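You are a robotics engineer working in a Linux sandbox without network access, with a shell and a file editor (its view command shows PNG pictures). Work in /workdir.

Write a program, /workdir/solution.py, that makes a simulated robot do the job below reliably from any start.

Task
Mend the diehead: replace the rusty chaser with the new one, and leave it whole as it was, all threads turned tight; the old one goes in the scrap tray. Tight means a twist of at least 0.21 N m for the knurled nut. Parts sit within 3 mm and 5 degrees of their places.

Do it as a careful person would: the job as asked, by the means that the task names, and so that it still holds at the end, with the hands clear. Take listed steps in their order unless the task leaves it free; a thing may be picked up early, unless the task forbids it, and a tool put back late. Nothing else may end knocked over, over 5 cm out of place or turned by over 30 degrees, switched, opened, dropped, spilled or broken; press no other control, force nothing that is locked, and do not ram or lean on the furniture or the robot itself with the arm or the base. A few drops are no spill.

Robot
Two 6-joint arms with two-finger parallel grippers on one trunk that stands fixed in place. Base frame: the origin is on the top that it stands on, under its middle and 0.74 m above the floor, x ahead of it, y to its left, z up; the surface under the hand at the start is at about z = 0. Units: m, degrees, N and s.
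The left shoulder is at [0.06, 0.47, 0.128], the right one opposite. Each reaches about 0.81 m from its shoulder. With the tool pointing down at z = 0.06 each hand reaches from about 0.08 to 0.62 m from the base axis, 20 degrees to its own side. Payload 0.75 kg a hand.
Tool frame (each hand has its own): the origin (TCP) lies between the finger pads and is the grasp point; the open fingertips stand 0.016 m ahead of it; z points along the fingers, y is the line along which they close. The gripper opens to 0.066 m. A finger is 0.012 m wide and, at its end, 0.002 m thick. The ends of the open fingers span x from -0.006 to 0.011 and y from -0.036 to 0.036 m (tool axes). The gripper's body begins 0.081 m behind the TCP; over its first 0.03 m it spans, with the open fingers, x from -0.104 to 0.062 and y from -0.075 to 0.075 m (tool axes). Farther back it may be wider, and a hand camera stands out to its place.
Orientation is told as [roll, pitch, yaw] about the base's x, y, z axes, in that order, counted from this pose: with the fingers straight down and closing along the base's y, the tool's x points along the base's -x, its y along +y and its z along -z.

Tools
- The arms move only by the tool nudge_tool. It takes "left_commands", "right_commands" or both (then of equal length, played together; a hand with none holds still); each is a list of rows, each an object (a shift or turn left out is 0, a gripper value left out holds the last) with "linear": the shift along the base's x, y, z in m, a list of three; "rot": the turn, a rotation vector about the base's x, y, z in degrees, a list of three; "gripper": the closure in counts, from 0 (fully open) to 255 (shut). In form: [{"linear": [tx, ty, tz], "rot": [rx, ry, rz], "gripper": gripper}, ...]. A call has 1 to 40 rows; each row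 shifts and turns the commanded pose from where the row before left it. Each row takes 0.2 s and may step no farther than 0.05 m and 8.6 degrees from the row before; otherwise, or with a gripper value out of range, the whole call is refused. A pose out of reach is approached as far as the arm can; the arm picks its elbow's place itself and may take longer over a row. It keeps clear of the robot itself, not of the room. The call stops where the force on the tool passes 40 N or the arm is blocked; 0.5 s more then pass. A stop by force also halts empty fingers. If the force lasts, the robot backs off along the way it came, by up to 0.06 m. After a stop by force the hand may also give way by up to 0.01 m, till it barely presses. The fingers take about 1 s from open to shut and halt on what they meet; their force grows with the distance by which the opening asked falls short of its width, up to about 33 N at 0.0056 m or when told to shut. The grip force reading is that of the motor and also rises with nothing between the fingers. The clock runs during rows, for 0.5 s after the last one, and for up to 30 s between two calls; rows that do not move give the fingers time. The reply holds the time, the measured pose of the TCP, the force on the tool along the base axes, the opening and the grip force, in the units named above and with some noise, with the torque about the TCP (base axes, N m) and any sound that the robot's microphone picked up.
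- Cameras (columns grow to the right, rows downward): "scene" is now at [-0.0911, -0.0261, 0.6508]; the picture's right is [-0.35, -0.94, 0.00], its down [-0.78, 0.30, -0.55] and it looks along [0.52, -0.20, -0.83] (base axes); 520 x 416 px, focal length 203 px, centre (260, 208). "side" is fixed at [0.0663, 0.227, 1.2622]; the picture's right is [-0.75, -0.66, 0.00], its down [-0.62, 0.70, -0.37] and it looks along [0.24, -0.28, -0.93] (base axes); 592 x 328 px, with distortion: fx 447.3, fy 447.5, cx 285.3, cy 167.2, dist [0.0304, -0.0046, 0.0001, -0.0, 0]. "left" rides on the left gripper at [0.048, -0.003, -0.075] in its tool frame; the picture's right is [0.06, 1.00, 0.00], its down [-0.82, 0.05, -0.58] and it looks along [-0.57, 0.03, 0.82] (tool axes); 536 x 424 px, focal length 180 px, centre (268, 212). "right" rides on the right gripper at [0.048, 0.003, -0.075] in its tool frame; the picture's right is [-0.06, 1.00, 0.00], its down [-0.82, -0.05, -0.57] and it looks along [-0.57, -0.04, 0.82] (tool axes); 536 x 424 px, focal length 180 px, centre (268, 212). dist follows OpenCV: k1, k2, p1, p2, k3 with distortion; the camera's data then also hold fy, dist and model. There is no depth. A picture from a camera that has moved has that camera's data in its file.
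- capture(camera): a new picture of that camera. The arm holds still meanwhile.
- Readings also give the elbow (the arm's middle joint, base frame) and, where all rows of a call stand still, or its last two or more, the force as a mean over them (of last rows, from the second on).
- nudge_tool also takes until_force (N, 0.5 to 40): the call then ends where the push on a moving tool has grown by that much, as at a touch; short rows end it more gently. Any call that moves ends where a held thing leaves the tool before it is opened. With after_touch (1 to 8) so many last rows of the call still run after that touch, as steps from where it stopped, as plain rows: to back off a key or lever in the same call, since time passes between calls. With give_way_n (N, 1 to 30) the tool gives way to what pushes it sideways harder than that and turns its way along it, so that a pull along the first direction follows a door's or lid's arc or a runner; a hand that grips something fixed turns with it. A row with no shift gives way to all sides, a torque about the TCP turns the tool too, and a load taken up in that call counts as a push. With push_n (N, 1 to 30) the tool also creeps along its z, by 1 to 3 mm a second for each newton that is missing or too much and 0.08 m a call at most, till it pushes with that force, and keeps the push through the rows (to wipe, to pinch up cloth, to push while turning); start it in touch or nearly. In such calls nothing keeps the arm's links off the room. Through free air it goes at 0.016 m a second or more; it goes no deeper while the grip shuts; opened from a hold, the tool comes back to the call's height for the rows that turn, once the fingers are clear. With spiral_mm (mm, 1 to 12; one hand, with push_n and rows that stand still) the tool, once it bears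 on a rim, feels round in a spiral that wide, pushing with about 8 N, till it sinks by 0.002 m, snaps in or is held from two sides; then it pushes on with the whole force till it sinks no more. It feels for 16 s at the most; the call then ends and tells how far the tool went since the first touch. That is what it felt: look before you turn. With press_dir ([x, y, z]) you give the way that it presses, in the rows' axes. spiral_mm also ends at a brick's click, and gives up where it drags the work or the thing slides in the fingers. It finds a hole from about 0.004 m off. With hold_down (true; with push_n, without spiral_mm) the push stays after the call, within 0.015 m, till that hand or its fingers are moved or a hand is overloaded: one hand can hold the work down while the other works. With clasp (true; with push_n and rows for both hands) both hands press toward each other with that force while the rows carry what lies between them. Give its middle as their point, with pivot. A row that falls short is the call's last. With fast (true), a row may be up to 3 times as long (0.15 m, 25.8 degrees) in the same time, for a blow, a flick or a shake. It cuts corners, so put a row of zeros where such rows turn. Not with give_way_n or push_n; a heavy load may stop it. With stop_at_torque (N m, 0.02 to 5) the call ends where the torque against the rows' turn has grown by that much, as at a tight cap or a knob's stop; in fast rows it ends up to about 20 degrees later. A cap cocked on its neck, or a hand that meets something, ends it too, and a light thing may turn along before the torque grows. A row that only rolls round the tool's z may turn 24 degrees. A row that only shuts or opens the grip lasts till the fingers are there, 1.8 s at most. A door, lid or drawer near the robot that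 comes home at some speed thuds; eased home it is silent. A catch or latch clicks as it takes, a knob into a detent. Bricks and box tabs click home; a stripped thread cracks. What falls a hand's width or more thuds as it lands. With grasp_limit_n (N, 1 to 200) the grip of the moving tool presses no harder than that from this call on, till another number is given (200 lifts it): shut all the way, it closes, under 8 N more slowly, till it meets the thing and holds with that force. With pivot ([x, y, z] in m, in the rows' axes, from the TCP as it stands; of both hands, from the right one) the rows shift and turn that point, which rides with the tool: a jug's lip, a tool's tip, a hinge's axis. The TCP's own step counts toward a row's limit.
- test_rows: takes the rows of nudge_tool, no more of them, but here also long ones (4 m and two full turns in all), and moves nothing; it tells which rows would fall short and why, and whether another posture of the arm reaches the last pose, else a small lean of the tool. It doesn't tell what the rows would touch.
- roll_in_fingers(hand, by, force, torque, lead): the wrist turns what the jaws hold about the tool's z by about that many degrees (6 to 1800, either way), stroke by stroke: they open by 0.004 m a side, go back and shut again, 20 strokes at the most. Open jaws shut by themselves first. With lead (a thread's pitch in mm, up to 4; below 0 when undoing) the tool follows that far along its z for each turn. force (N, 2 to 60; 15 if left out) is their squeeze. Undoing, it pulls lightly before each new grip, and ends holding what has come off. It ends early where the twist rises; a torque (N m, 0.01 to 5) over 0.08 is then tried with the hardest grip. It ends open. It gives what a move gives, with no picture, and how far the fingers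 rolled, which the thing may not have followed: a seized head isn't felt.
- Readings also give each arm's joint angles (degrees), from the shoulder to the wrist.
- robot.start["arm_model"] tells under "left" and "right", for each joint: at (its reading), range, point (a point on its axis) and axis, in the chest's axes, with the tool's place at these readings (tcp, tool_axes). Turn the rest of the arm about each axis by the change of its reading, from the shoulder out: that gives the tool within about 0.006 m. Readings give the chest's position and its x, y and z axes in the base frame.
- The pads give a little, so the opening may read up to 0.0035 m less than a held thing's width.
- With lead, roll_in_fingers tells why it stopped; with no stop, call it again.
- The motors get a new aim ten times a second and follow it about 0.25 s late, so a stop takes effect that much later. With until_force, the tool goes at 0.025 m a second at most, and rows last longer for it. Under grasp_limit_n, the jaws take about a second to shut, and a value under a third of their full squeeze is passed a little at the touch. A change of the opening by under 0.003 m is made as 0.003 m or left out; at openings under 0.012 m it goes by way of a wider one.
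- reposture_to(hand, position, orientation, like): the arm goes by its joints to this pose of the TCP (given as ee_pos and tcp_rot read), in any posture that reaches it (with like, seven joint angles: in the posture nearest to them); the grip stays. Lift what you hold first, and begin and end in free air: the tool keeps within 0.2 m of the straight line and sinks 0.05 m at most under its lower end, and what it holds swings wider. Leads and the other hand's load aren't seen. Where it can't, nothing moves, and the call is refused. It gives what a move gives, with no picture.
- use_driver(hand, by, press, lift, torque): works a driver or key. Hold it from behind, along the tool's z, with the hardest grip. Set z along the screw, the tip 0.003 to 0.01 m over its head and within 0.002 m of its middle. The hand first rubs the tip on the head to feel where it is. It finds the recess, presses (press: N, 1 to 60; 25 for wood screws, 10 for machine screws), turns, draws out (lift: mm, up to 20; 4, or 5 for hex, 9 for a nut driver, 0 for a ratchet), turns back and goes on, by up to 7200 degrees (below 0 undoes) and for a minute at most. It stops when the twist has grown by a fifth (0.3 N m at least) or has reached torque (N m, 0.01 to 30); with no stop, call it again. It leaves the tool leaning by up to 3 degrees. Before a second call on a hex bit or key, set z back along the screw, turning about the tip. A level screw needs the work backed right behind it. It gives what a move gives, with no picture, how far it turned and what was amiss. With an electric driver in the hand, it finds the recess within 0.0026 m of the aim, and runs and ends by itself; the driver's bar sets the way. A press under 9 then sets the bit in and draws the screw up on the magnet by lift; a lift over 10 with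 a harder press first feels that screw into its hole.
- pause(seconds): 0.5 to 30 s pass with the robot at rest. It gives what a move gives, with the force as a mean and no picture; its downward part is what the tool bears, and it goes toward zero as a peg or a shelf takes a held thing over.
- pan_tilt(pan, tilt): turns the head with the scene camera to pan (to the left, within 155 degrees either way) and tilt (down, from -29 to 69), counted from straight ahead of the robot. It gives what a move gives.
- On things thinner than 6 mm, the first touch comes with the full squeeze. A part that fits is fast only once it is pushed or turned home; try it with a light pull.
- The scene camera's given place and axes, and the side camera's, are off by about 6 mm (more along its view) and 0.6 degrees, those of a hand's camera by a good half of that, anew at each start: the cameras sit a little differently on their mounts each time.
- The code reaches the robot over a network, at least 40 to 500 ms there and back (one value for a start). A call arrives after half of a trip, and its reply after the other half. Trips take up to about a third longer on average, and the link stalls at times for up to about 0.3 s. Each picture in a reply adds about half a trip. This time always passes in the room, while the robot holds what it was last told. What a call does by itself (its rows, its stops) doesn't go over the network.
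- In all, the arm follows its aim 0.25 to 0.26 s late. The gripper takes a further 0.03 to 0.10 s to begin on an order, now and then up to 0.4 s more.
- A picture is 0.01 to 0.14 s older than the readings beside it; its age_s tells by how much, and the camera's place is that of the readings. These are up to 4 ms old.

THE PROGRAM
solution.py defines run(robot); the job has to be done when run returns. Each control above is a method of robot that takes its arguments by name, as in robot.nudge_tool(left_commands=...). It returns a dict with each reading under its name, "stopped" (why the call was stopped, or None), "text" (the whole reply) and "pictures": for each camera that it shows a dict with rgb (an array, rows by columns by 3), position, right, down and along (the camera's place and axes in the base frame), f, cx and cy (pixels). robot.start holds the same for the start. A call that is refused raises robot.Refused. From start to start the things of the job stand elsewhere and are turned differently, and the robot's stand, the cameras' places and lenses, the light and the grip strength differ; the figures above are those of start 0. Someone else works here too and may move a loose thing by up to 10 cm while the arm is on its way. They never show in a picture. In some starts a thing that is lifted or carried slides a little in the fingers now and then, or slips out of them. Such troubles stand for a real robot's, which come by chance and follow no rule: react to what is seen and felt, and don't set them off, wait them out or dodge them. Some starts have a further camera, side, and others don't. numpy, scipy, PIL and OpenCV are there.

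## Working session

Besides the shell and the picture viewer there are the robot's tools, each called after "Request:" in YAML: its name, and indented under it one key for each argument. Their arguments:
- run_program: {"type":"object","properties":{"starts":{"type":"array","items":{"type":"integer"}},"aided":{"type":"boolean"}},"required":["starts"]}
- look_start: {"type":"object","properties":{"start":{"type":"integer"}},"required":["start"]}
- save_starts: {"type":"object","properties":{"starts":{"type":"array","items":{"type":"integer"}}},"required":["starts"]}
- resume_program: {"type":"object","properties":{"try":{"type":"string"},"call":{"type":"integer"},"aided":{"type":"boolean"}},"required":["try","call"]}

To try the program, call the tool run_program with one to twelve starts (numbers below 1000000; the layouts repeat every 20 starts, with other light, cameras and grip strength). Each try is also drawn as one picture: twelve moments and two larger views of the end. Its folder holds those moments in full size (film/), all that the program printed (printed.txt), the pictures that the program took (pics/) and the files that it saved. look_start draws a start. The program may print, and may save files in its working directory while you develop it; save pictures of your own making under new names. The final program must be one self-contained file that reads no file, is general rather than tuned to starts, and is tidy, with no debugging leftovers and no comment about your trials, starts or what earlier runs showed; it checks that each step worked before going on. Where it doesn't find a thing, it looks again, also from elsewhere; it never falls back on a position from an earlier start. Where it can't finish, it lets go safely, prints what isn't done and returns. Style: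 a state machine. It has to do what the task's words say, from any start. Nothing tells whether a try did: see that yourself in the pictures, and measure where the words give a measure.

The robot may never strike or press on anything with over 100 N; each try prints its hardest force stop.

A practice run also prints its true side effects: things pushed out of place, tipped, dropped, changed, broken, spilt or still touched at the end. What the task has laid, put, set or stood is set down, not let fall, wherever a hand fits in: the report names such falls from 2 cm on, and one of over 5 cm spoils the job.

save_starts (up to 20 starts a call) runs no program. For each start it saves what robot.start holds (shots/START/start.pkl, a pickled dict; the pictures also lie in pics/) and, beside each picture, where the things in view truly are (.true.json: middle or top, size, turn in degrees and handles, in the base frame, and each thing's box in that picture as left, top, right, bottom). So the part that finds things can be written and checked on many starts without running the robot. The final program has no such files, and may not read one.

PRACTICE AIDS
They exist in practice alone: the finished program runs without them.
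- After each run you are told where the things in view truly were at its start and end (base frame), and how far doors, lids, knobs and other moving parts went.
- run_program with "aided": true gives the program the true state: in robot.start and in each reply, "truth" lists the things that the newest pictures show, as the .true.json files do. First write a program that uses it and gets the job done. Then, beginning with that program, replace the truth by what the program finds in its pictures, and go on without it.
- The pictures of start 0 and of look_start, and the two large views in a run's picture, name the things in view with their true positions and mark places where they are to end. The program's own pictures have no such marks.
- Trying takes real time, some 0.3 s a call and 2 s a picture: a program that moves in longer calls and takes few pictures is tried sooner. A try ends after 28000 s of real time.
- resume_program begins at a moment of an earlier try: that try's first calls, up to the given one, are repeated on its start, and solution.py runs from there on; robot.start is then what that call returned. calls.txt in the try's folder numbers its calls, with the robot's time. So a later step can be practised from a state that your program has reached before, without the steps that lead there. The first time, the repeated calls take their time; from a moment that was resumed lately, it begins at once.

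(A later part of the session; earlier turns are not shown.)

Request:
run_program:
  starts: [339,340,341,342,343,344,345,346,347,348,349,350]

```text
start 339: the program ran to its end; ended at 1319 s after 640 calls; force stops 0; side effects: none; picture: runs/049_start339/film.png
truly, at the start (base frame, m): chaser middle [0.381, 0.109, 0.045], turned -45.0 degrees; chaser middle [0.381, 0.157, 0.045], turned 45.0 degrees; new chaser middle [0.311, 0.226, 0.015], turned -124.0 degrees; die head cover middle [0.357, 0.133, 0.07], turned -90.0 degrees; pipe guide middle [0.357, 0.133, 0.077], turned -90.0 degrees; knurled nut middle [0.357, 0.178, 0.086], turned -90.0 degrees; knurled nut middle [0.357, 0.088, 0.086], turned -90.0 degrees; scrap tray top [0.443, -0.043, 0.004], turned -72.0 degrees; stop rod middle [0.424, 0.35, 0.059], turned -90.0 degrees; planet pin middle [0.25, 0.335, 0.036], turned -90.0 degrees; taper shank middle [0.337, 0.39, 0.047], turned -90.0 degrees; planet pin middle [0.25, 0.382, 0.036], turned -90.0 degrees; blue ringed tap middle [0.337, -0.244, 0.064], turned -90.0 degrees; sun gear spindle middle [0.424, 0.43, 0.058], turned -90.0 degrees; green ringed tap middle [0.467, -0.244, 0.061], turned -90.0 degrees; yellow ringed tap middle [0.402, -0.244, 0.049], turned -90.0 degrees
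truly, at the end (base frame, m): chaser middle [0.381, 0.109, 0.045], turned -45.0 degrees; chaser middle [0.381, 0.157, 0.045], turned 45.0 degrees; new chaser middle [0.333, 0.157, 0.045], turned 136.0 degrees; die head cover middle [0.357, 0.133, 0.07], turned -90.0 degrees; pipe guide middle [0.357, 0.133, 0.077], turned -90.0 degrees; knurled nut middle [0.357, 0.178, 0.086], turned -173.0 degrees; knurled nut middle [0.357, 0.088, 0.086], turned -176.0 degrees; rusty chaser middle [0.438, -0.073, 0.019], turned 108.0 degrees; scrap tray top [0.443, -0.043, 0.004], turned -72.0 degrees; planet pin middle [0.25, 0.382, 0.036], turned -90.0 degrees; planet pin middle [0.25, 0.335, 0.036], turned -90.0 degrees; red ringed tap middle [0.272, -0.244, 0.054], turned -90.0 degrees; planet pin middle [0.25, 0.429, 0.036], turned -90.0 degrees; blue ringed tap middle [0.337, -0.244, 0.064], turned -90.0 degrees; taper shank middle [0.337, 0.39, 0.047], turned -90.0 degrees; rod buffer middle [0.25, 0.482, 0.023], turned -90.0 degrees
The left nut is tight at 0.48 N m.
The right nut is tight at 0.45 N m.
Done: the new chaser is in, the die head is whole and the rusty chaser is in the scrap tray.

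start 340: the program ran to its end; ended at 1372 s after 743 calls; force stops 0; side effects: none; picture: runs/049_start340/film.png
truly, at the start (base frame, m): chaser middle [0.381, -0.043, 0.045], turned 45.0 degrees; new chaser middle [0.265, -0.078, 0.015], turned -21.0 degrees; die head cover middle [0.357, -0.067, 0.07], turned -90.0 degrees; pipe guide middle [0.357, -0.067, 0.077], turned -90.0 degrees; knurled nut middle [0.357, -0.022, 0.086], turned -90.0 degrees; knurled nut middle [0.357, -0.112, 0.086], turned -90.0 degrees; scrap tray top [0.406, -0.219, 0.004], turned 15.0 degrees; planet pin middle [0.25, 0.135, 0.036], turned -90.0 degrees; scrap tray middle [0.406, -0.219, 0.015], turned 15.0 degrees; stop rod middle [0.424, 0.15, 0.059], turned -90.0 degrees; planet pin middle [0.25, 0.182, 0.036], turned -90.0 degrees; taper shank middle [0.337, 0.19, 0.047], turned -90.0 degrees; blue banded die middle [0.27, -0.36, 0.011], turned -90.0 degrees; planet pin middle [0.25, 0.229, 0.036], turned -90.0 degrees; red banded die middle [0.345, -0.36, 0.007], turned -90.0 degrees; blue ringed tap middle [0.337, -0.444, 0.064], turned -90.0 degrees
truly, at the end (base frame, m): chaser middle [0.381, -0.091, 0.045], turned -45.0 degrees; new chaser middle [0.333, -0.043, 0.045], turned 135.0 degrees; die head cover middle [0.357, -0.067, 0.07], turned -90.0 degrees; pipe guide middle [0.357, -0.067, 0.077], turned -90.0 degrees; knurled nut middle [0.357, -0.022, 0.086], turned 107.0 degrees; knurled nut middle [0.357, -0.112, 0.086], turned -142.0 degrees; rusty chaser middle [0.41, -0.217, 0.019], turned 14.0 degrees; scrap tray top [0.406, -0.219, 0.004], turned 15.0 degrees; red ringed tap middle [0.272, -0.444, 0.054], turned -90.0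 degrees; blue ringed tap middle [0.337, -0.444, 0.064], turned -90.0 degrees; flanged bush middle [0.25, 0.396, 0.021], turned -90.0 degrees; thrust collar middle [0.25, 0.338, 0.016], turned -90.0 degrees; rod buffer middle [0.25, 0.282, 0.023], turned -90.0 degrees; blue banded die middle [0.27, -0.36, 0.011], turned -90.0 degrees; planet pin middle [0.25, 0.229, 0.036], turned -90.0 degrees; planet gear middle [0.252, 0.46, 0.023], turned -68.0 degrees
remove_cover: the right hand was stopped: stopped in row 5 (right hand): the held thing left the tool; the commanded pose is now the measured one
fit_chasers: the new chaser doesn't go all the way down
The left nut is tight at 0.46 N m.
The right nut is tight at 0.43 N m.
Done: the new chaser is in, the die head is whole and the rusty chaser is in the scrap tray.

start 341: the program ran to its end; ended at 1731 s after 897 calls; force stops 0; side effects: none; picture: runs/049_start341/film.png
truly, at the start (base frame, m): chaser middle [0.381, -0.041, 0.045], turned -45.0 degrees; chaser middle [0.381, 0.007, 0.045], turned 45.0 degrees; new chaser middle [0.414, 0.11, 0.015], turned -137.0 degrees; die head cover middle [0.357, -0.017, 0.07], turned -90.0 degrees; pipe guide middle [0.357, -0.017, 0.077], turned -90.0 degrees; knurled nut middle [0.357, 0.028, 0.086], turned -90.0 degrees; knurled nut middle [0.357, -0.062, 0.086], turned -90.0 degrees; scrap tray top [0.269, -0.187, 0.004], turned -77.0 degrees; stop rod middle [0.424, 0.2, 0.059], turned -90.0 degrees; taper shank middle [0.337, 0.24, 0.047], turned -90.0 degrees; planet pin middle [0.25, 0.185, 0.036], turned -90.0 degrees; planet pin middle [0.25, 0.232, 0.036], turned -90.0 degrees; scrap tray middle [0.269, -0.187, 0.015], turned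 -77.0 degrees; planet pin middle [0.25, 0.279, 0.036], turned -90.0 degrees; sun gear spindle middle [0.424, 0.28, 0.058], turned -90.0 degrees; blue banded die middle [0.27, -0.31, 0.011], turned -90.0 degrees
truly, at the end (base frame, m): chaser middle [0.381, -0.041, 0.045], turned -45.0 degrees; new chaser middle [0.333, 0.007, 0.045], turned 135.0 degrees; die head cover middle [0.357, -0.016, 0.07], turned -90.0 degrees; pipe guide middle [0.357, -0.016, 0.077], turned -90.0 degrees; knurled nut middle [0.357, 0.028, 0.086], turned 111.0 degrees; knurled nut middle [0.357, -0.062, 0.086], turned 109.0 degrees; rusty chaser middle [0.27, -0.186, 0.019], turned 104.0 degrees; scrap tray top [0.269, -0.187, 0.004], turned -77.0 degrees; red ringed tap middle [0.272, -0.394, 0.054], turned -90.0 degrees; blue ringed tap middle [0.337, -0.394, 0.064], turned -90.0 degrees; rod buffer middle [0.25, 0.332, 0.023], turned -90.0 degrees; planet pin middle [0.25, 0.279, 0.036], turned -90.0 degrees; thrust collar middle [0.25, 0.388, 0.016], turned -90.0 degrees; flanged bush middle [0.25, 0.446, 0.021], turned -90.0 degrees; blue banded die middle [0.27, -0.31, 0.011], turned -90.0 degrees; yellow ringed tap middle [0.402, -0.394, 0.049], turned -90.0 degrees
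fit_chasers: the left hand was stopped: stopped in row 4 (left hand): the held thing left the tool; the commanded pose is now the measured one
fit_chasers: the fingers didn't close on the new chaser
The left nut is tight at 0.43 N m.
The right nut is tight at 0.42 N m.
Done: the new chaser is in, the die head is whole and the rusty chaser is in the scrap tray.

start 342: the program ran to its end; ended at 1434 s after 679 calls; force stops 0; side effects: none; picture: runs/049_start342/film.png
truly, at the start (base frame, m): chaser middle [0.381, -0.041, 0.045], turned -45.0 degrees; chaser middle [0.381, 0.007, 0.045], turned 45.0 degrees; new chaser middle [0.212, 0.079, 0.015], turned 116.0 degrees; die head cover middle [0.357, -0.017, 0.07], turned -90.0 degrees; pipe guide middle [0.357, -0.017, 0.077], turned -90.0 degrees; knurled nut middle [0.357, 0.028, 0.086], turned -90.0 degrees; knurled nut middle [0.357, -0.062, 0.086], turned -90.0 degrees; scrap tray top [0.393, -0.191, 0.004], turned -98.0 degrees; stop rod middle [0.424, 0.2, 0.059], turned -90.0 degrees; planet pin middle [0.25, 0.185, 0.036], turned -90.0 degrees; taper shank middle [0.337, 0.24, 0.047], turned -90.0 degrees; planet pin middle [0.25, 0.232, 0.036], turned -90.0 degrees; scrap tray middle [0.393, -0.191, 0.015], turned -98.0 degrees; sun gear spindle middle [0.424, 0.28, 0.058], turned -90.0 degrees; planet pin middle [0.25, 0.279, 0.036], turned -90.0 degrees; red banded die middle [0.344, -0.31, 0.007], turned -90.0 degrees
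truly, at the end (base frame, m): chaser middle [0.381, -0.041, 0.045], turned -45.0 degrees; new chaser middle [0.333, 0.007, 0.045], turned 135.0 degrees; die head cover middle [0.357, -0.017, 0.07], turned -90.0 degrees; pipe guide middle [0.357, -0.016, 0.077], turned -90.0 degrees; knurled nut middle [0.357, 0.028, 0.086], turned 106.0 degrees; knurled nut middle [0.357, -0.062, 0.086], turned 103.0 degrees; rusty chaser middle [0.393, -0.19, 0.019], turned 81.0 degrees; scrap tray top [0.393, -0.191, 0.004], turned -98.0 degrees; red ringed tap middle [0.272, -0.394, 0.054], turned -90.0 degrees; blue ringed tap middle [0.337, -0.394, 0.064], turned -90.0 degrees; rod buffer middle [0.25, 0.332, 0.023], turned -90.0 degrees; planet pin middle [0.25, 0.279, 0.036], turned -90.0 degrees; thrust collar middle [0.25, 0.388, 0.016], turned -90.0 degrees; flanged bush middle [0.25, 0.446, 0.021], turned -90.0 degrees; blue banded die middle [0.27, -0.31, 0.011], turned -90.0 degrees; planet pin middle [0.25, 0.232, 0.036], turned -90.0 degrees
The left nut is tight at 0.48 N m.
The right nut is tight at 0.42 N m.
Done: the new chaser is in, the die head is whole and the rusty chaser is in the scrap tray.

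start 343: the program ran to its end; ended at 1567 s after 761 calls; force stops 0; side effects: none; picture: runs/049_start343/film.png
truly, at the start (base frame, m): chaser middle [0.331, 0.059, 0.045], turned -45.0 degrees; chaser middle [0.331, 0.107, 0.045], turned 45.0 degrees; new chaser middle [0.17, 0.069, 0.015], turned 163.0 degrees; chaser middle [0.283, 0.059, 0.045], turned -135.0 degrees; die head cover middle [0.307, 0.083, 0.07], turned -90.0 degrees; pipe guide middle [0.307, 0.083, 0.077], turned -90.0 degrees; knurled nut middle [0.307, 0.128, 0.086], turned -90.0 degrees; knurled nut middle [0.307, 0.038, 0.086], turned -90.0 degrees; rusty chaser middle [0.283, 0.107, 0.045], turned 135.0 degrees; scrap tray top [0.371, -0.099, 0.004], turned -98.0 degrees; stop rod middle [0.374, 0.3, 0.059], turned -90.0 degrees; taper shank middle [0.287, 0.34, 0.047], turned -90.0 degrees; scrap tray middle [0.371, -0.099, 0.015], turned -98.0 degrees; sun gear spindle middle [0.374, 0.38, 0.058], turned -90.0 degrees; planet pin middle [0.2, 0.285, 0.036], turned -90.0 degrees; green banded die middle [0.369, -0.21, 0.009], turned -90.0 degrees
truly, at the end (base frame, m): chaser middle [0.331, 0.059, 0.045], turned -45.0 degrees; chaser middle [0.331, 0.107, 0.045], turned 45.0 degrees; new chaser middle [0.283, 0.107, 0.045], turned 135.0 degrees; chaser middle [0.283, 0.059, 0.045], turned -135.0 degrees; die head cover middle [0.307, 0.083, 0.07], turned -90.0 degrees; pipe guide middle [0.307, 0.082, 0.077], turned -90.0 degrees; knurled nut middle [0.307, 0.128, 0.086], turned -144.0 degrees; knurled nut middle [0.307, 0.038, 0.086], turned 155.0 degrees; rusty chaser middle [0.373, -0.1, 0.019], turned 82.0 degrees; scrap tray top [0.371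, -0.099, 0.004], turned -98.0 degrees; blue ringed tap middle [0.287, -0.294, 0.064], turned -90.0 degrees; red ringed tap middle [0.222, -0.294, 0.054], turned -90.0 degrees; taper shank middle [0.287, 0.34, 0.047], turned -90.0 degrees; planet pin middle [0.2, 0.332, 0.036], turned -90.0 degrees; planet pin middle [0.2, 0.379, 0.036], turned -90.0 degrees; planet pin middle [0.2, 0.285, 0.036], turned -90.0 degrees
fit_nuts: the left nut isn't where it was
The left nut is tight at 0.43 N m.
The right nut is tight at 0.43 N m.
Done: the new chaser is in, the die head is whole and the rusty chaser is in the scrap tray.

start 344: the program ran to its end; ended at 1378 s after 734 calls; force stops 0; side effects: none; picture: runs/049_start344/film.png
truly, at the start (base frame, m): chaser middle [0.381, 0.009, 0.045], turned -45.0 degrees; chaser middle [0.381, 0.057, 0.045], turned 45.0 degrees; new chaser middle [0.47, 0.111, 0.015], turned -10.0 degrees; die head cover middle [0.357, 0.033, 0.07], turned -90.0 degrees; pipe guide middle [0.357, 0.033, 0.077], turned -90.0 degrees; knurled nut middle [0.357, 0.078, 0.086], turned -90.0 degrees; knurled nut middle [0.357, -0.012, 0.086], turned -90.0 degrees; scrap tray top [0.226, -0.126, 0.004], turned -65.0 degrees; planet pin middle [0.25, 0.235, 0.036], turned -90.0 degrees; stop rod middle [0.424, 0.25, 0.059], turned -90.0 degrees; taper shank middle [0.337, 0.29, 0.047], turned -90.0 degrees; planet pin middle [0.25, 0.282, 0.036], turned -90.0 degrees; planet pin middle [0.25, 0.329, 0.036], turned -90.0 degrees; scrap tray middle [0.226, -0.126, 0.015], turned -65.0 degrees; sun gear spindle middle [0.424, 0.33, 0.058], turned -90.0 degrees; red banded die middle [0.345, -0.26, 0.007], turned -90.0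 degrees
truly, at the end (base frame, m): chaser middle [0.381, 0.009, 0.045], turned -45.0 degrees; new chaser middle [0.333, 0.058, 0.045], turned 135.0 degrees; die head cover middle [0.357, 0.033, 0.07], turned -90.0 degrees; pipe guide middle [0.357, 0.032, 0.077], turned -91.0 degrees; knurled nut middle [0.357, 0.078, 0.086], turned 177.0 degrees; knurled nut middle [0.357, -0.012, 0.086], turned -81.0 degrees; rusty chaser middle [0.227, -0.125, 0.019], turned 115.0 degrees; scrap tray top [0.226, -0.126, 0.004], turned -65.0 degrees; red ringed tap middle [0.272, -0.344, 0.054], turned -90.0 degrees; blue ringed tap middle [0.337, -0.344, 0.064], turned -90.0 degrees; planet pin middle [0.25, 0.329, 0.036], turned -90.0 degrees; rod buffer middle [0.25, 0.382, 0.023], turned -90.0 degrees; planet pin middle [0.25, 0.282, 0.036], turned -90.0 degrees; taper shank middle [0.337, 0.29, 0.047], turned -90.0 degrees; thrust collar middle [0.25, 0.438, 0.016], turned -90.0 degrees; planet pin middle [0.25, 0.235, 0.036], turned -90.0 degrees
The left nut is tight at 0.49 N m.
The right nut is tight at 0.42 N m.
Done: the new chaser is in, the die head is whole and the rusty chaser is in the scrap tray.

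start 345: the program ran to its end; ended at 1355 s after 669 calls; force stops 0; side effects: none; picture: runs/049_start345/film.png
truly, at the start (base frame, m): chaser middle [0.331, 0.009, 0.045], turned -45.0 degrees; chaser middle [0.331, 0.057, 0.045], turned 45.0 degrees; new chaser middle [0.202, 0.105, 0.015], turned -168.0 degrees; chaser middle [0.283, 0.009, 0.045], turned -135.0 degrees; die head cover middle [0.307, 0.033, 0.07], turned -90.0 degrees; pipe guide middle [0.307, 0.033, 0.077], turned -90.0 degrees; knurled nut middle [0.307, 0.078, 0.086], turned -90.0 degrees; knurled nut middle [0.307, -0.012, 0.086], turned -90.0 degrees; rusty chaser middle [0.283, 0.057, 0.045], turned 135.0 degrees; scrap tray top [0.318, -0.148, 0.004], turned -92.0 degrees; stop rod middle [0.374, 0.25, 0.059], turned -90.0 degrees; scrap tray middle [0.318, -0.148, 0.015], turned -92.0 degrees; taper shank middle [0.287, 0.29, 0.047], turned -90.0 degrees; planet pin middle [0.2, 0.235, 0.036], turned -90.0 degrees; green banded die middle [0.369, -0.26, 0.009], turned -90.0 degrees; red banded die middle [0.295, -0.26, 0.007], turned -90.0 degrees
truly, at the end (base frame, m): chaser middle [0.331, 0.009, 0.045], turned -45.0 degrees; new chaser middle [0.283, 0.057, 0.045], turned 135.0 degrees; die head cover middle [0.307, 0.033, 0.07], turned -90.0 degrees; pipe guide middle [0.307, 0.033, 0.077], turned -90.0 degrees; knurled nut middle [0.307, 0.078, 0.086], turned 168.0 degrees; knurled nut middle [0.307, -0.012, 0.086], turned 125.0 degrees; rusty chaser middle [0.32, -0.149, 0.019], turned 178.0 degrees; scrap tray top [0.318, -0.148, 0.004], turned -92.0 degrees; blue ringed tap middle [0.287, -0.344, 0.064], turned -90.0 degrees; red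 ringed tap middle [0.222, -0.344, 0.054], turned -90.0 degrees; planet pin middle [0.2, 0.329, 0.036], turned -90.0 degrees; taper shank middle [0.287, 0.29, 0.047], turned -90.0 degrees; yellow ringed tap middle [0.352, -0.344, 0.049], turned -90.0 degrees; rod buffer middle [0.2, 0.382, 0.023], turned -90.0 degrees; planet pin middle [0.2, 0.282, 0.036], turned -90.0 degrees; sun gear spindle middle [0.374, 0.33, 0.058], turned -90.0 degrees
The left nut is tight at 0.44 N m.
The right nut is tight at 0.44 N m.
fit_guide: the pipe guide isn't where it was
Done: the new chaser is in, the die head is whole and the rusty chaser is in the scrap tray.

start 346: the program ran to its end; ended at 1509 s after 688 calls; force stops 0; side effects: none; picture: runs/049_start346/film.png
truly, at the start (base frame, m): chaser middle [0.331, 0.009, 0.045], turned -45.0 degrees; chaser middle [0.331, 0.057, 0.045], turned 45.0 degrees; new chaser middle [0.344, -0.099, 0.015], turned -173.0 degrees; chaser middle [0.283, 0.009, 0.045], turned -135.0 degrees; die head cover middle [0.307, 0.033, 0.07], turned -90.0 degrees; pipe guide middle [0.307, 0.033, 0.077], turned -90.0 degrees; knurled nut middle [0.307, 0.078, 0.086], turned -90.0 degrees; knurled nut middle [0.307, -0.012, 0.086], turned -90.0 degrees; scrap tray top [0.214, -0.12, 0.004], turned -107.0 degrees; stop rod middle [0.374, 0.25, 0.059], turned -90.0 degrees; scrap tray middle [0.214, -0.12, 0.015], turned -107.0 degrees; red banded die middle [0.295, -0.26, 0.007], turned -90.0 degrees; green banded die middle [0.369, -0.26, 0.009], turned -90.0 degrees; blue ringed tap middle [0.287, -0.344, 0.064], turned -90.0 degrees; taper shank middle [0.287, 0.29, 0.047], turned -90.0 degrees; blue banded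 die middle [0.22, -0.26, 0.011], turned -90.0 degrees
truly, at the end (base frame, m): chaser middle [0.331, 0.009, 0.045], turned -45.0 degrees; new chaser middle [0.283, 0.057, 0.045], turned 135.0 degrees; die head cover middle [0.307, 0.033, 0.07], turned -90.0 degrees; pipe guide middle [0.307, 0.033, 0.077], turned -91.0 degrees; knurled nut middle [0.307, 0.078, 0.086], turned 174.0 degrees; knurled nut middle [0.307, -0.012, 0.086], turned 109.0 degrees; rusty chaser middle [0.215, -0.117, 0.019], turned 163.0 degrees; scrap tray top [0.214, -0.12, 0.004], turned -107.0 degrees; blue ringed tap middle [0.287, -0.344, 0.064], turned -90.0 degrees; red ringed tap middle [0.222, -0.344, 0.054], turned -90.0 degrees; planet pin middle [0.2, 0.329, 0.036], turned -90.0 degrees; taper shank middle [0.287, 0.29, 0.047], turned -90.0 degrees; rod buffer middle [0.2, 0.382, 0.023], turned -90.0 degrees; planet pin middle [0.2, 0.282, 0.036], turned -90.0 degrees; yellow ringed tap middle [0.352, -0.344, 0.049], turned -90.0 degrees; sun gear spindle middle [0.374, 0.33, 0.058], turned -90.0 degrees
fit_cover: the cover isn't where it was
The left nut is tight at 0.44 N m.
The right nut is tight at 0.44 N m.
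Done: the new chaser is in, the die head is whole and the rusty chaser is in the scrap tray.

start 347: the program ran to its end; ended at 1487 s after 694 calls; force stops 0; side effects: none; picture: runs/049_start347/film.png
truly, at the start (base frame, m): chaser middle [0.381, 0.009, 0.045], turned -45.0 degrees; chaser middle [0.381, 0.057, 0.045], turned 45.0 degrees; new chaser middle [0.253, 0.143, 0.015], turned -32.0 degrees; die head cover middle [0.357, 0.033, 0.07], turned -90.0 degrees; pipe guide middle [0.357, 0.033, 0.077], turned -90.0 degrees; knurled nut middle [0.357, 0.078, 0.086], turned -90.0 degrees; knurled nut middle [0.357, -0.012, 0.086], turned -90.0 degrees; scrap tray top [0.229, -0.139, 0.004], turned -81.0 degrees; stop rod middle [0.424, 0.25, 0.059], turned -90.0 degrees; scrap tray middle [0.229, -0.139, 0.015], turned -81.0 degrees; planet pin middle [0.25, 0.235, 0.036], turned -90.0 degrees; taper shank middle [0.337, 0.29, 0.047], turned -90.0 degrees; planet pin middle [0.25, 0.282, 0.036], turned -90.0 degrees; red banded die middle [0.345, -0.26, 0.007], turned -90.0 degrees; blue banded die middle [0.27, -0.26, 0.011], turned -90.0 degrees; green banded die middle [0.419, -0.26, 0.009], turned -90.0 degrees
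truly, at the end (base frame, m): chaser middle [0.381, 0.009, 0.045], turned -45.0 degrees; new chaser middle [0.333, 0.057, 0.045], turned 135.0 degrees; die head cover middle [0.357, 0.033, 0.07], turned -90.0 degrees; pipe guide middle [0.357, 0.033, 0.077], turned -90.0 degrees; knurled nut middle [0.357, 0.078, 0.086], turned 173.0 degrees; knurled nut middle [0.357, -0.012, 0.086], turned 115.0 degrees; rusty chaser middle [0.23, -0.142, 0.019], turned 99.0 degrees; scrap tray top [0.229, -0.139, 0.004], turned -81.0 degrees; red ringed tap middle [0.272, -0.344, 0.054], turned -90.0 degrees; blue ringed tap middle [0.337, -0.344, 0.064], turned -90.0 degrees; planet pin middle [0.25, 0.329, 0.036], turned -90.0 degrees; planet pin middle [0.25, 0.282, 0.036], turned -90.0 degrees; rod buffer middle [0.25, 0.382, 0.023], turned -90.0 degrees; taper shank middle [0.337, 0.29, 0.047], turned -90.0 degrees; planet pin middle [0.25, 0.235, 0.036], turned -90.0 degrees; thrust collar middle [0.25, 0.438, 0.016], turned -90.0 degrees
The left nut is tight at 0.48 N m.
The right nut is tight at 0.42 N m.
Done: the new chaser is in, the die head is whole and the rusty chaser is in the scrap tray.

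start 348: the program ran to its end; ended at 1310 s after 626 calls; force stops 0; side effects: none; picture: runs/049_start348/film.png
truly, at the start (base frame, m): chaser middle [0.331, 0.009, 0.045], turned -45.0 degrees; chaser middle [0.331, 0.057, 0.045], turned 45.0 degrees; new chaser middle [0.335, 0.115, 0.015], turned -10.0 degrees; die head cover middle [0.307, 0.033, 0.07], turned -90.0 degrees; pipe guide middle [0.307, 0.033, 0.077], turned -90.0 degrees; knurled nut middle [0.307, 0.078, 0.086], turned -90.0 degrees; knurled nut middle [0.307, -0.012, 0.086], turned -90.0 degrees; rusty chaser middle [0.283, 0.057, 0.045], turned 135.0 degrees; scrap tray top [0.365, -0.126, 0.004], turned 15.0 degrees; stop rod middle [0.374, 0.25, 0.059], turned -90.0 degrees; scrap tray middle [0.365, -0.126, 0.015], turned 15.0 degrees; taper shank middle [0.287, 0.29, 0.047], turned -90.0 degrees; planet pin middle [0.2, 0.235, 0.036], turned -90.0 degrees; sun gear spindle middle [0.374, 0.33, 0.058], turned -90.0 degrees; green banded die middle [0.369, -0.26, 0.009], turned -90.0 degrees; red banded die middle [0.294, -0.26, 0.007], turned -90.0 degrees
truly, at the end (base frame, m): chaser middle [0.331, 0.009, 0.045], turned -45.0 degrees; new chaser middle [0.283, 0.057, 0.045], turned 135.0 degrees; die head cover middle [0.307, 0.033, 0.07], turned -90.0 degrees; pipe guide middle [0.307, 0.033, 0.077], turned -89.0 degrees; knurled nut middle [0.307, 0.078, 0.086], turned 170.0 degrees; knurled nut middle [0.307, -0.012, 0.086], turned 3.0 degrees; rusty chaser middle [0.366, -0.124, 0.019], turned 105.0 degrees; scrap tray top [0.365, -0.126, 0.004], turned 15.0 degrees; blue ringed tap middle [0.287, -0.344, 0.064], turned -90.0 degrees;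 red ringed tap middle [0.222, -0.344, 0.054], turned -90.0 degrees; planet pin middle [0.2, 0.329, 0.036], turned -90.0 degrees; taper shank middle [0.287, 0.29, 0.047], turned -90.0 degrees; yellow ringed tap middle [0.352, -0.344, 0.049], turned -90.0 degrees; rod buffer middle [0.2, 0.382, 0.023], turned -90.0 degrees; planet pin middle [0.2, 0.282, 0.036], turned -90.0 degrees; sun gear spindle middle [0.374, 0.33, 0.058], turned -90.0 degrees
The left nut is tight at 0.44 N m.
The right nut is tight at 0.45 N m.
Done: the new chaser is in, the die head is whole and the rusty chaser is in the scrap tray.

start 349: the program ran to its end; ended at 1263 s after 663 calls; force stops 0; side effects: none; picture: runs/049_start349/film.png
truly, at the start (base frame, m): chaser middle [0.331, 0.009, 0.045], turned -45.0 degrees; chaser middle [0.331, 0.057, 0.045], turned 45.0 degrees; new chaser middle [0.366, 0.172, 0.015], turned -129.0 degrees; chaser middle [0.283, 0.009, 0.045], turned -135.0 degrees; die head cover middle [0.307, 0.033, 0.07], turned -90.0 degrees; pipe guide middle [0.307, 0.033, 0.077], turned -90.0 degrees; knurled nut middle [0.307, 0.078, 0.086], turned -90.0 degrees; knurled nut middle [0.307, -0.012, 0.086], turned -90.0 degrees; scrap tray top [0.3, -0.125, 0.004], turned -88.0 degrees; stop rod middle [0.374, 0.25, 0.059], turned -90.0 degrees; sun gear spindle middle [0.374, 0.33, 0.058], turned -90.0 degrees; taper shank middle [0.287, 0.29, 0.047], turned -90.0 degrees; planet pin middle [0.2, 0.235, 0.036], turned -90.0 degrees; planet pin middle [0.2, 0.282, 0.036], turned -90.0 degrees; planet pin middle [0.2, 0.329, 0.036], turned -90.0 degrees; scrap tray middle [0.3, -0.125, 0.015], turned -88.0 degrees
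truly, at the end (base frame, m): chaser middle [0.331, 0.009, 0.045], turned -45.0 degrees; chaser middle [0.331, 0.057, 0.045], turned 45.0 degrees; new chaser middle [0.283, 0.057, 0.045], turned 135.0 degrees; die head cover middle [0.307, 0.033, 0.07], turned -90.0 degrees; pipe guide middle [0.307, 0.033, 0.077], turned -90.0 degrees; knurled nut middle [0.307, 0.078, 0.086], turned 168.0 degrees; knurled nut middle [0.307, -0.012, 0.086], turned -3.0 degrees; rusty chaser middle [0.3, -0.124, 0.019], turned -178.0 degrees; scrap tray top [0.3, -0.125, 0.004], turned -88.0 degrees; blue ringed tap middle [0.287, -0.344, 0.064], turned -90.0 degrees; red ringed tap middle [0.222, -0.344, 0.054], turned -90.0 degrees; planet pin middle [0.2, 0.329, 0.036], turned -90.0 degrees; taper shank middle [0.287, 0.29, 0.047], turned -90.0 degrees; rod buffer middle [0.2, 0.382, 0.023], turned -90.0 degrees; planet pin middle [0.2, 0.282, 0.036], turned -90.0 degrees; yellow ringed tap middle [0.352, -0.344, 0.049], turned -90.0 degrees
The left nut is tight at 0.51 N m.
The right nut is tight at 0.43 N m.
Done: the new chaser is in, the die head is whole and the rusty chaser is in the scrap tray.

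start 350: the program ran to its end; ended at 1262 s after 609 calls; force stops 0; side effects: none; picture: runs/049_start350/film.png
truly, at the start (base frame, m): chaser middle [0.331, 0.009, 0.045], turned -45.0 degrees; chaser middle [0.331, 0.057, 0.045], turned 45.0 degrees; new chaser middle [0.424, 0.14, 0.015], turned 45.0 degrees; chaser middle [0.283, 0.009, 0.045], turned -135.0 degrees; die head cover middle [0.307, 0.033, 0.07], turned -90.0 degrees; pipe guide middle [0.307, 0.033, 0.077], turned -90.0 degrees; knurled nut middle [0.307, 0.078, 0.086], turned -90.0 degrees; knurled nut middle [0.307, -0.012, 0.086], turned -90.0 degrees; rusty chaser middle [0.283, 0.057, 0.045], turned 135.0 degrees; scrap tray top [0.329, -0.146, 0.004], turned -96.0 degrees; stop rod middle [0.374, 0.25, 0.059], turned -90.0 degrees; taper shank middle [0.287, 0.29, 0.047], turned -90.0 degrees; planet pin middle [0.2, 0.235, 0.036], turned -90.0 degrees; sun gear spindle middle [0.374, 0.33, 0.058], turned -90.0 degrees; scrap tray middle [0.329, -0.146, 0.015], turned -96.0 degrees; planet pin middle [0.2, 0.282, 0.036], turned -90.0 degrees
truly, at the end (base frame, m): chaser middle [0.331, 0.009, 0.045], turned -45.0 degrees; chaser middle [0.331, 0.057, 0.045], turned 45.0 degrees; new chaser middle [0.283, 0.057, 0.045], turned 135.0 degrees; chaser middle [0.283, 0.009, 0.045], turned -135.0 degrees; die head cover middle [0.307, 0.033, 0.07], turned -90.0 degrees; pipe guide middle [0.307, 0.033, 0.077], turned -93.0 degrees; knurled nut middle [0.307, 0.078, 0.086], turned 178.0 degrees; knurled nut middle [0.307, -0.012, 0.086], turned 93.0 degrees; rusty chaser middle [0.329, -0.143, 0.019], turned 174.0 degrees; scrap tray top [0.329, -0.146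, 0.004], turned -96.0 degrees; blue ringed tap middle [0.287, -0.344, 0.064], turned -90.0 degrees; red ringed tap middle [0.222, -0.344, 0.054], turned -90.0 degrees; planet pin middle [0.2, 0.329, 0.036], turned -90.0 degrees; yellow ringed tap middle [0.352, -0.344, 0.049], turned -90.0 degrees; taper shank middle [0.287, 0.29, 0.047], turned -90.0 degrees; rod buffer middle [0.2, 0.382, 0.023], turned -90.0 degrees
The left nut is tight at 0.45 N m.
The right nut is tight at 0.43 N m.
Done: the new chaser is in, the die head is whole and the rusty chaser is in the scrap tray.
```

View /workdir/runs/049_start340/film.png

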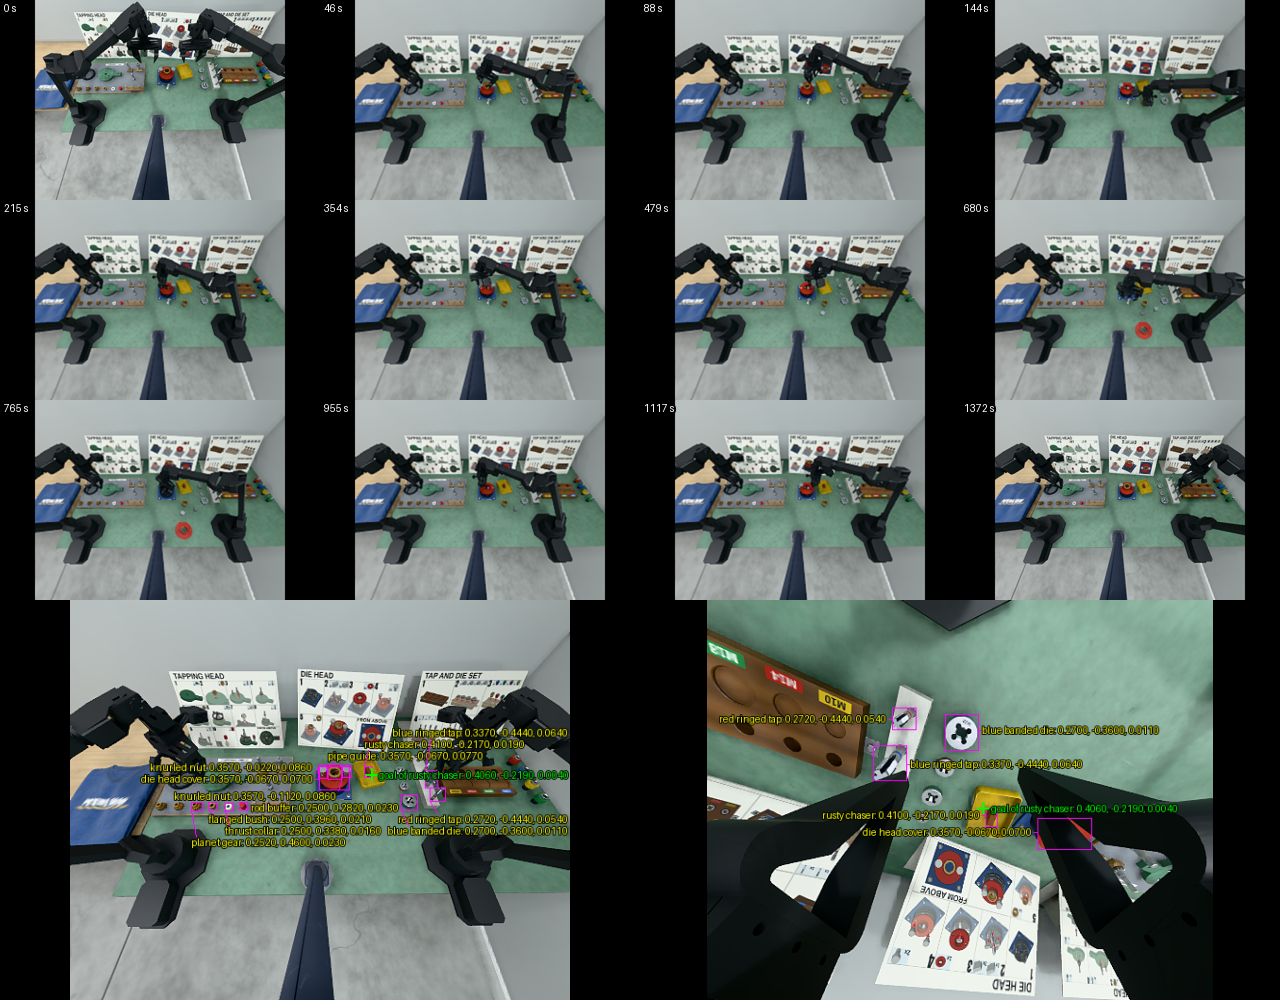

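View /workdir/runs/049_start341/film.png

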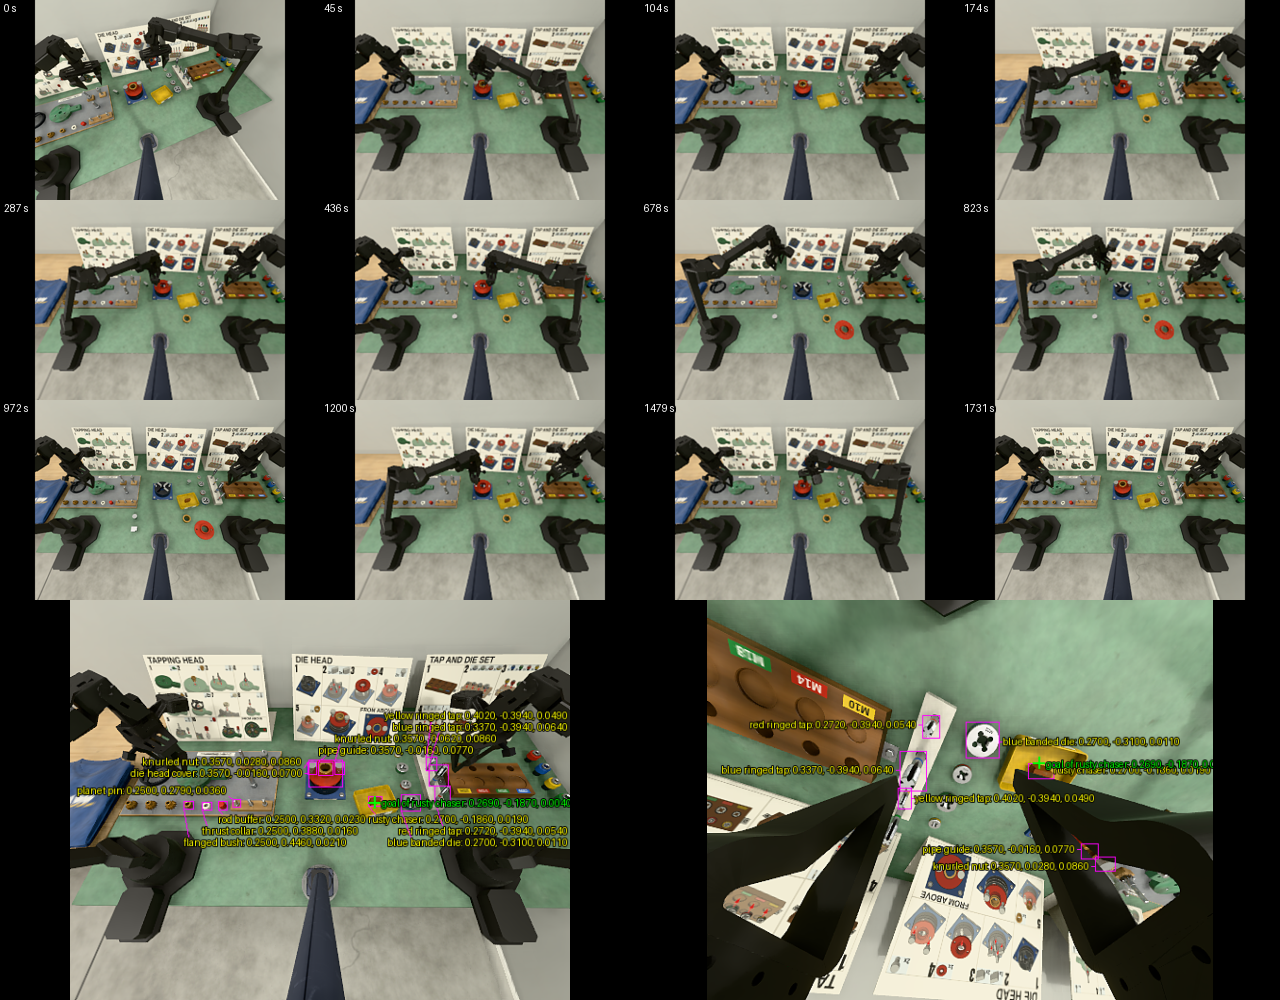

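```bash
cd /workdir && md5sum solution.py && ls runs/049_start340 && for s in 340 341; do echo == $s; cat runs/049_start$s/printed.txt; grep -n -i -E "thud|left the tool|crack" runs/049_start$s/calls.txt | cut -c1-300 | head; done; grep -l -i -E "thud|crack" runs/049_start*/calls.txt; head -c 600 runs/049_start340/calls.txt
```

```text
3a0f92bd402ac074fa9d556fd4fffb45  solution.py
calls.txt
film
film.png
pics
printed.txt
solution.py
== 340
remove_cover: the right hand was stopped: stopped in row 5 (right hand): the held thing left the tool; the commanded pose is now the measured one
fit_chasers: the new chaser doesn't go all the way down
The left nut is tight at 0.46 N m.
The right nut is tight at 0.43 N m.
Done: the new chaser is in, the die head is whole and the rusty chaser is in the scrap tray.
== 341
fit_chasers: the left hand was stopped: stopped in row 4 (left hand): the held thing left the tool; the commanded pose is now the measured one
fit_chasers: the fingers didn't close on the new chaser
The left nut is tight at 0.43 N m.
The right nut is tight at 0.42 N m.
Done: the new chaser is in, the die head is whole and the rusty chaser is in the scrap tray.
1 4.0 s nudge_tool
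2 6.9 s nudge_tool
3 8.1 s pan_tilt
4 8.2 s capture
5 8.6 s capture
6 13.5 s nudge_tool
7 13.6 s capture
8 17.3 s nudge_tool
9 17.4 s capture
10 23.5 s nudge_tool
11 23.6 s capture
12 27.4 s nudge_tool
13 27.5 s capture
14 32.3 s nudge_tool
15 36.4 s nudge_tool
16 36.5 s capture
17 40.3 s nudge_tool
18 40.4 s capture
19 46.5 s nudge_tool
20 46.6 s capture
21 50.2 s nudge_tool
22 50.4 s capture
23 51.6 s nudge_tool
24 51.7 s capture
25 54.8 s nudge_tool
26 54.9 s capture
27 57.7 s nudge_tool
28 57.8 s capture
29 64.4 s nudge_tool
30 64.6 s capture
31 67.4 s nudge_tool
32 67.5
```

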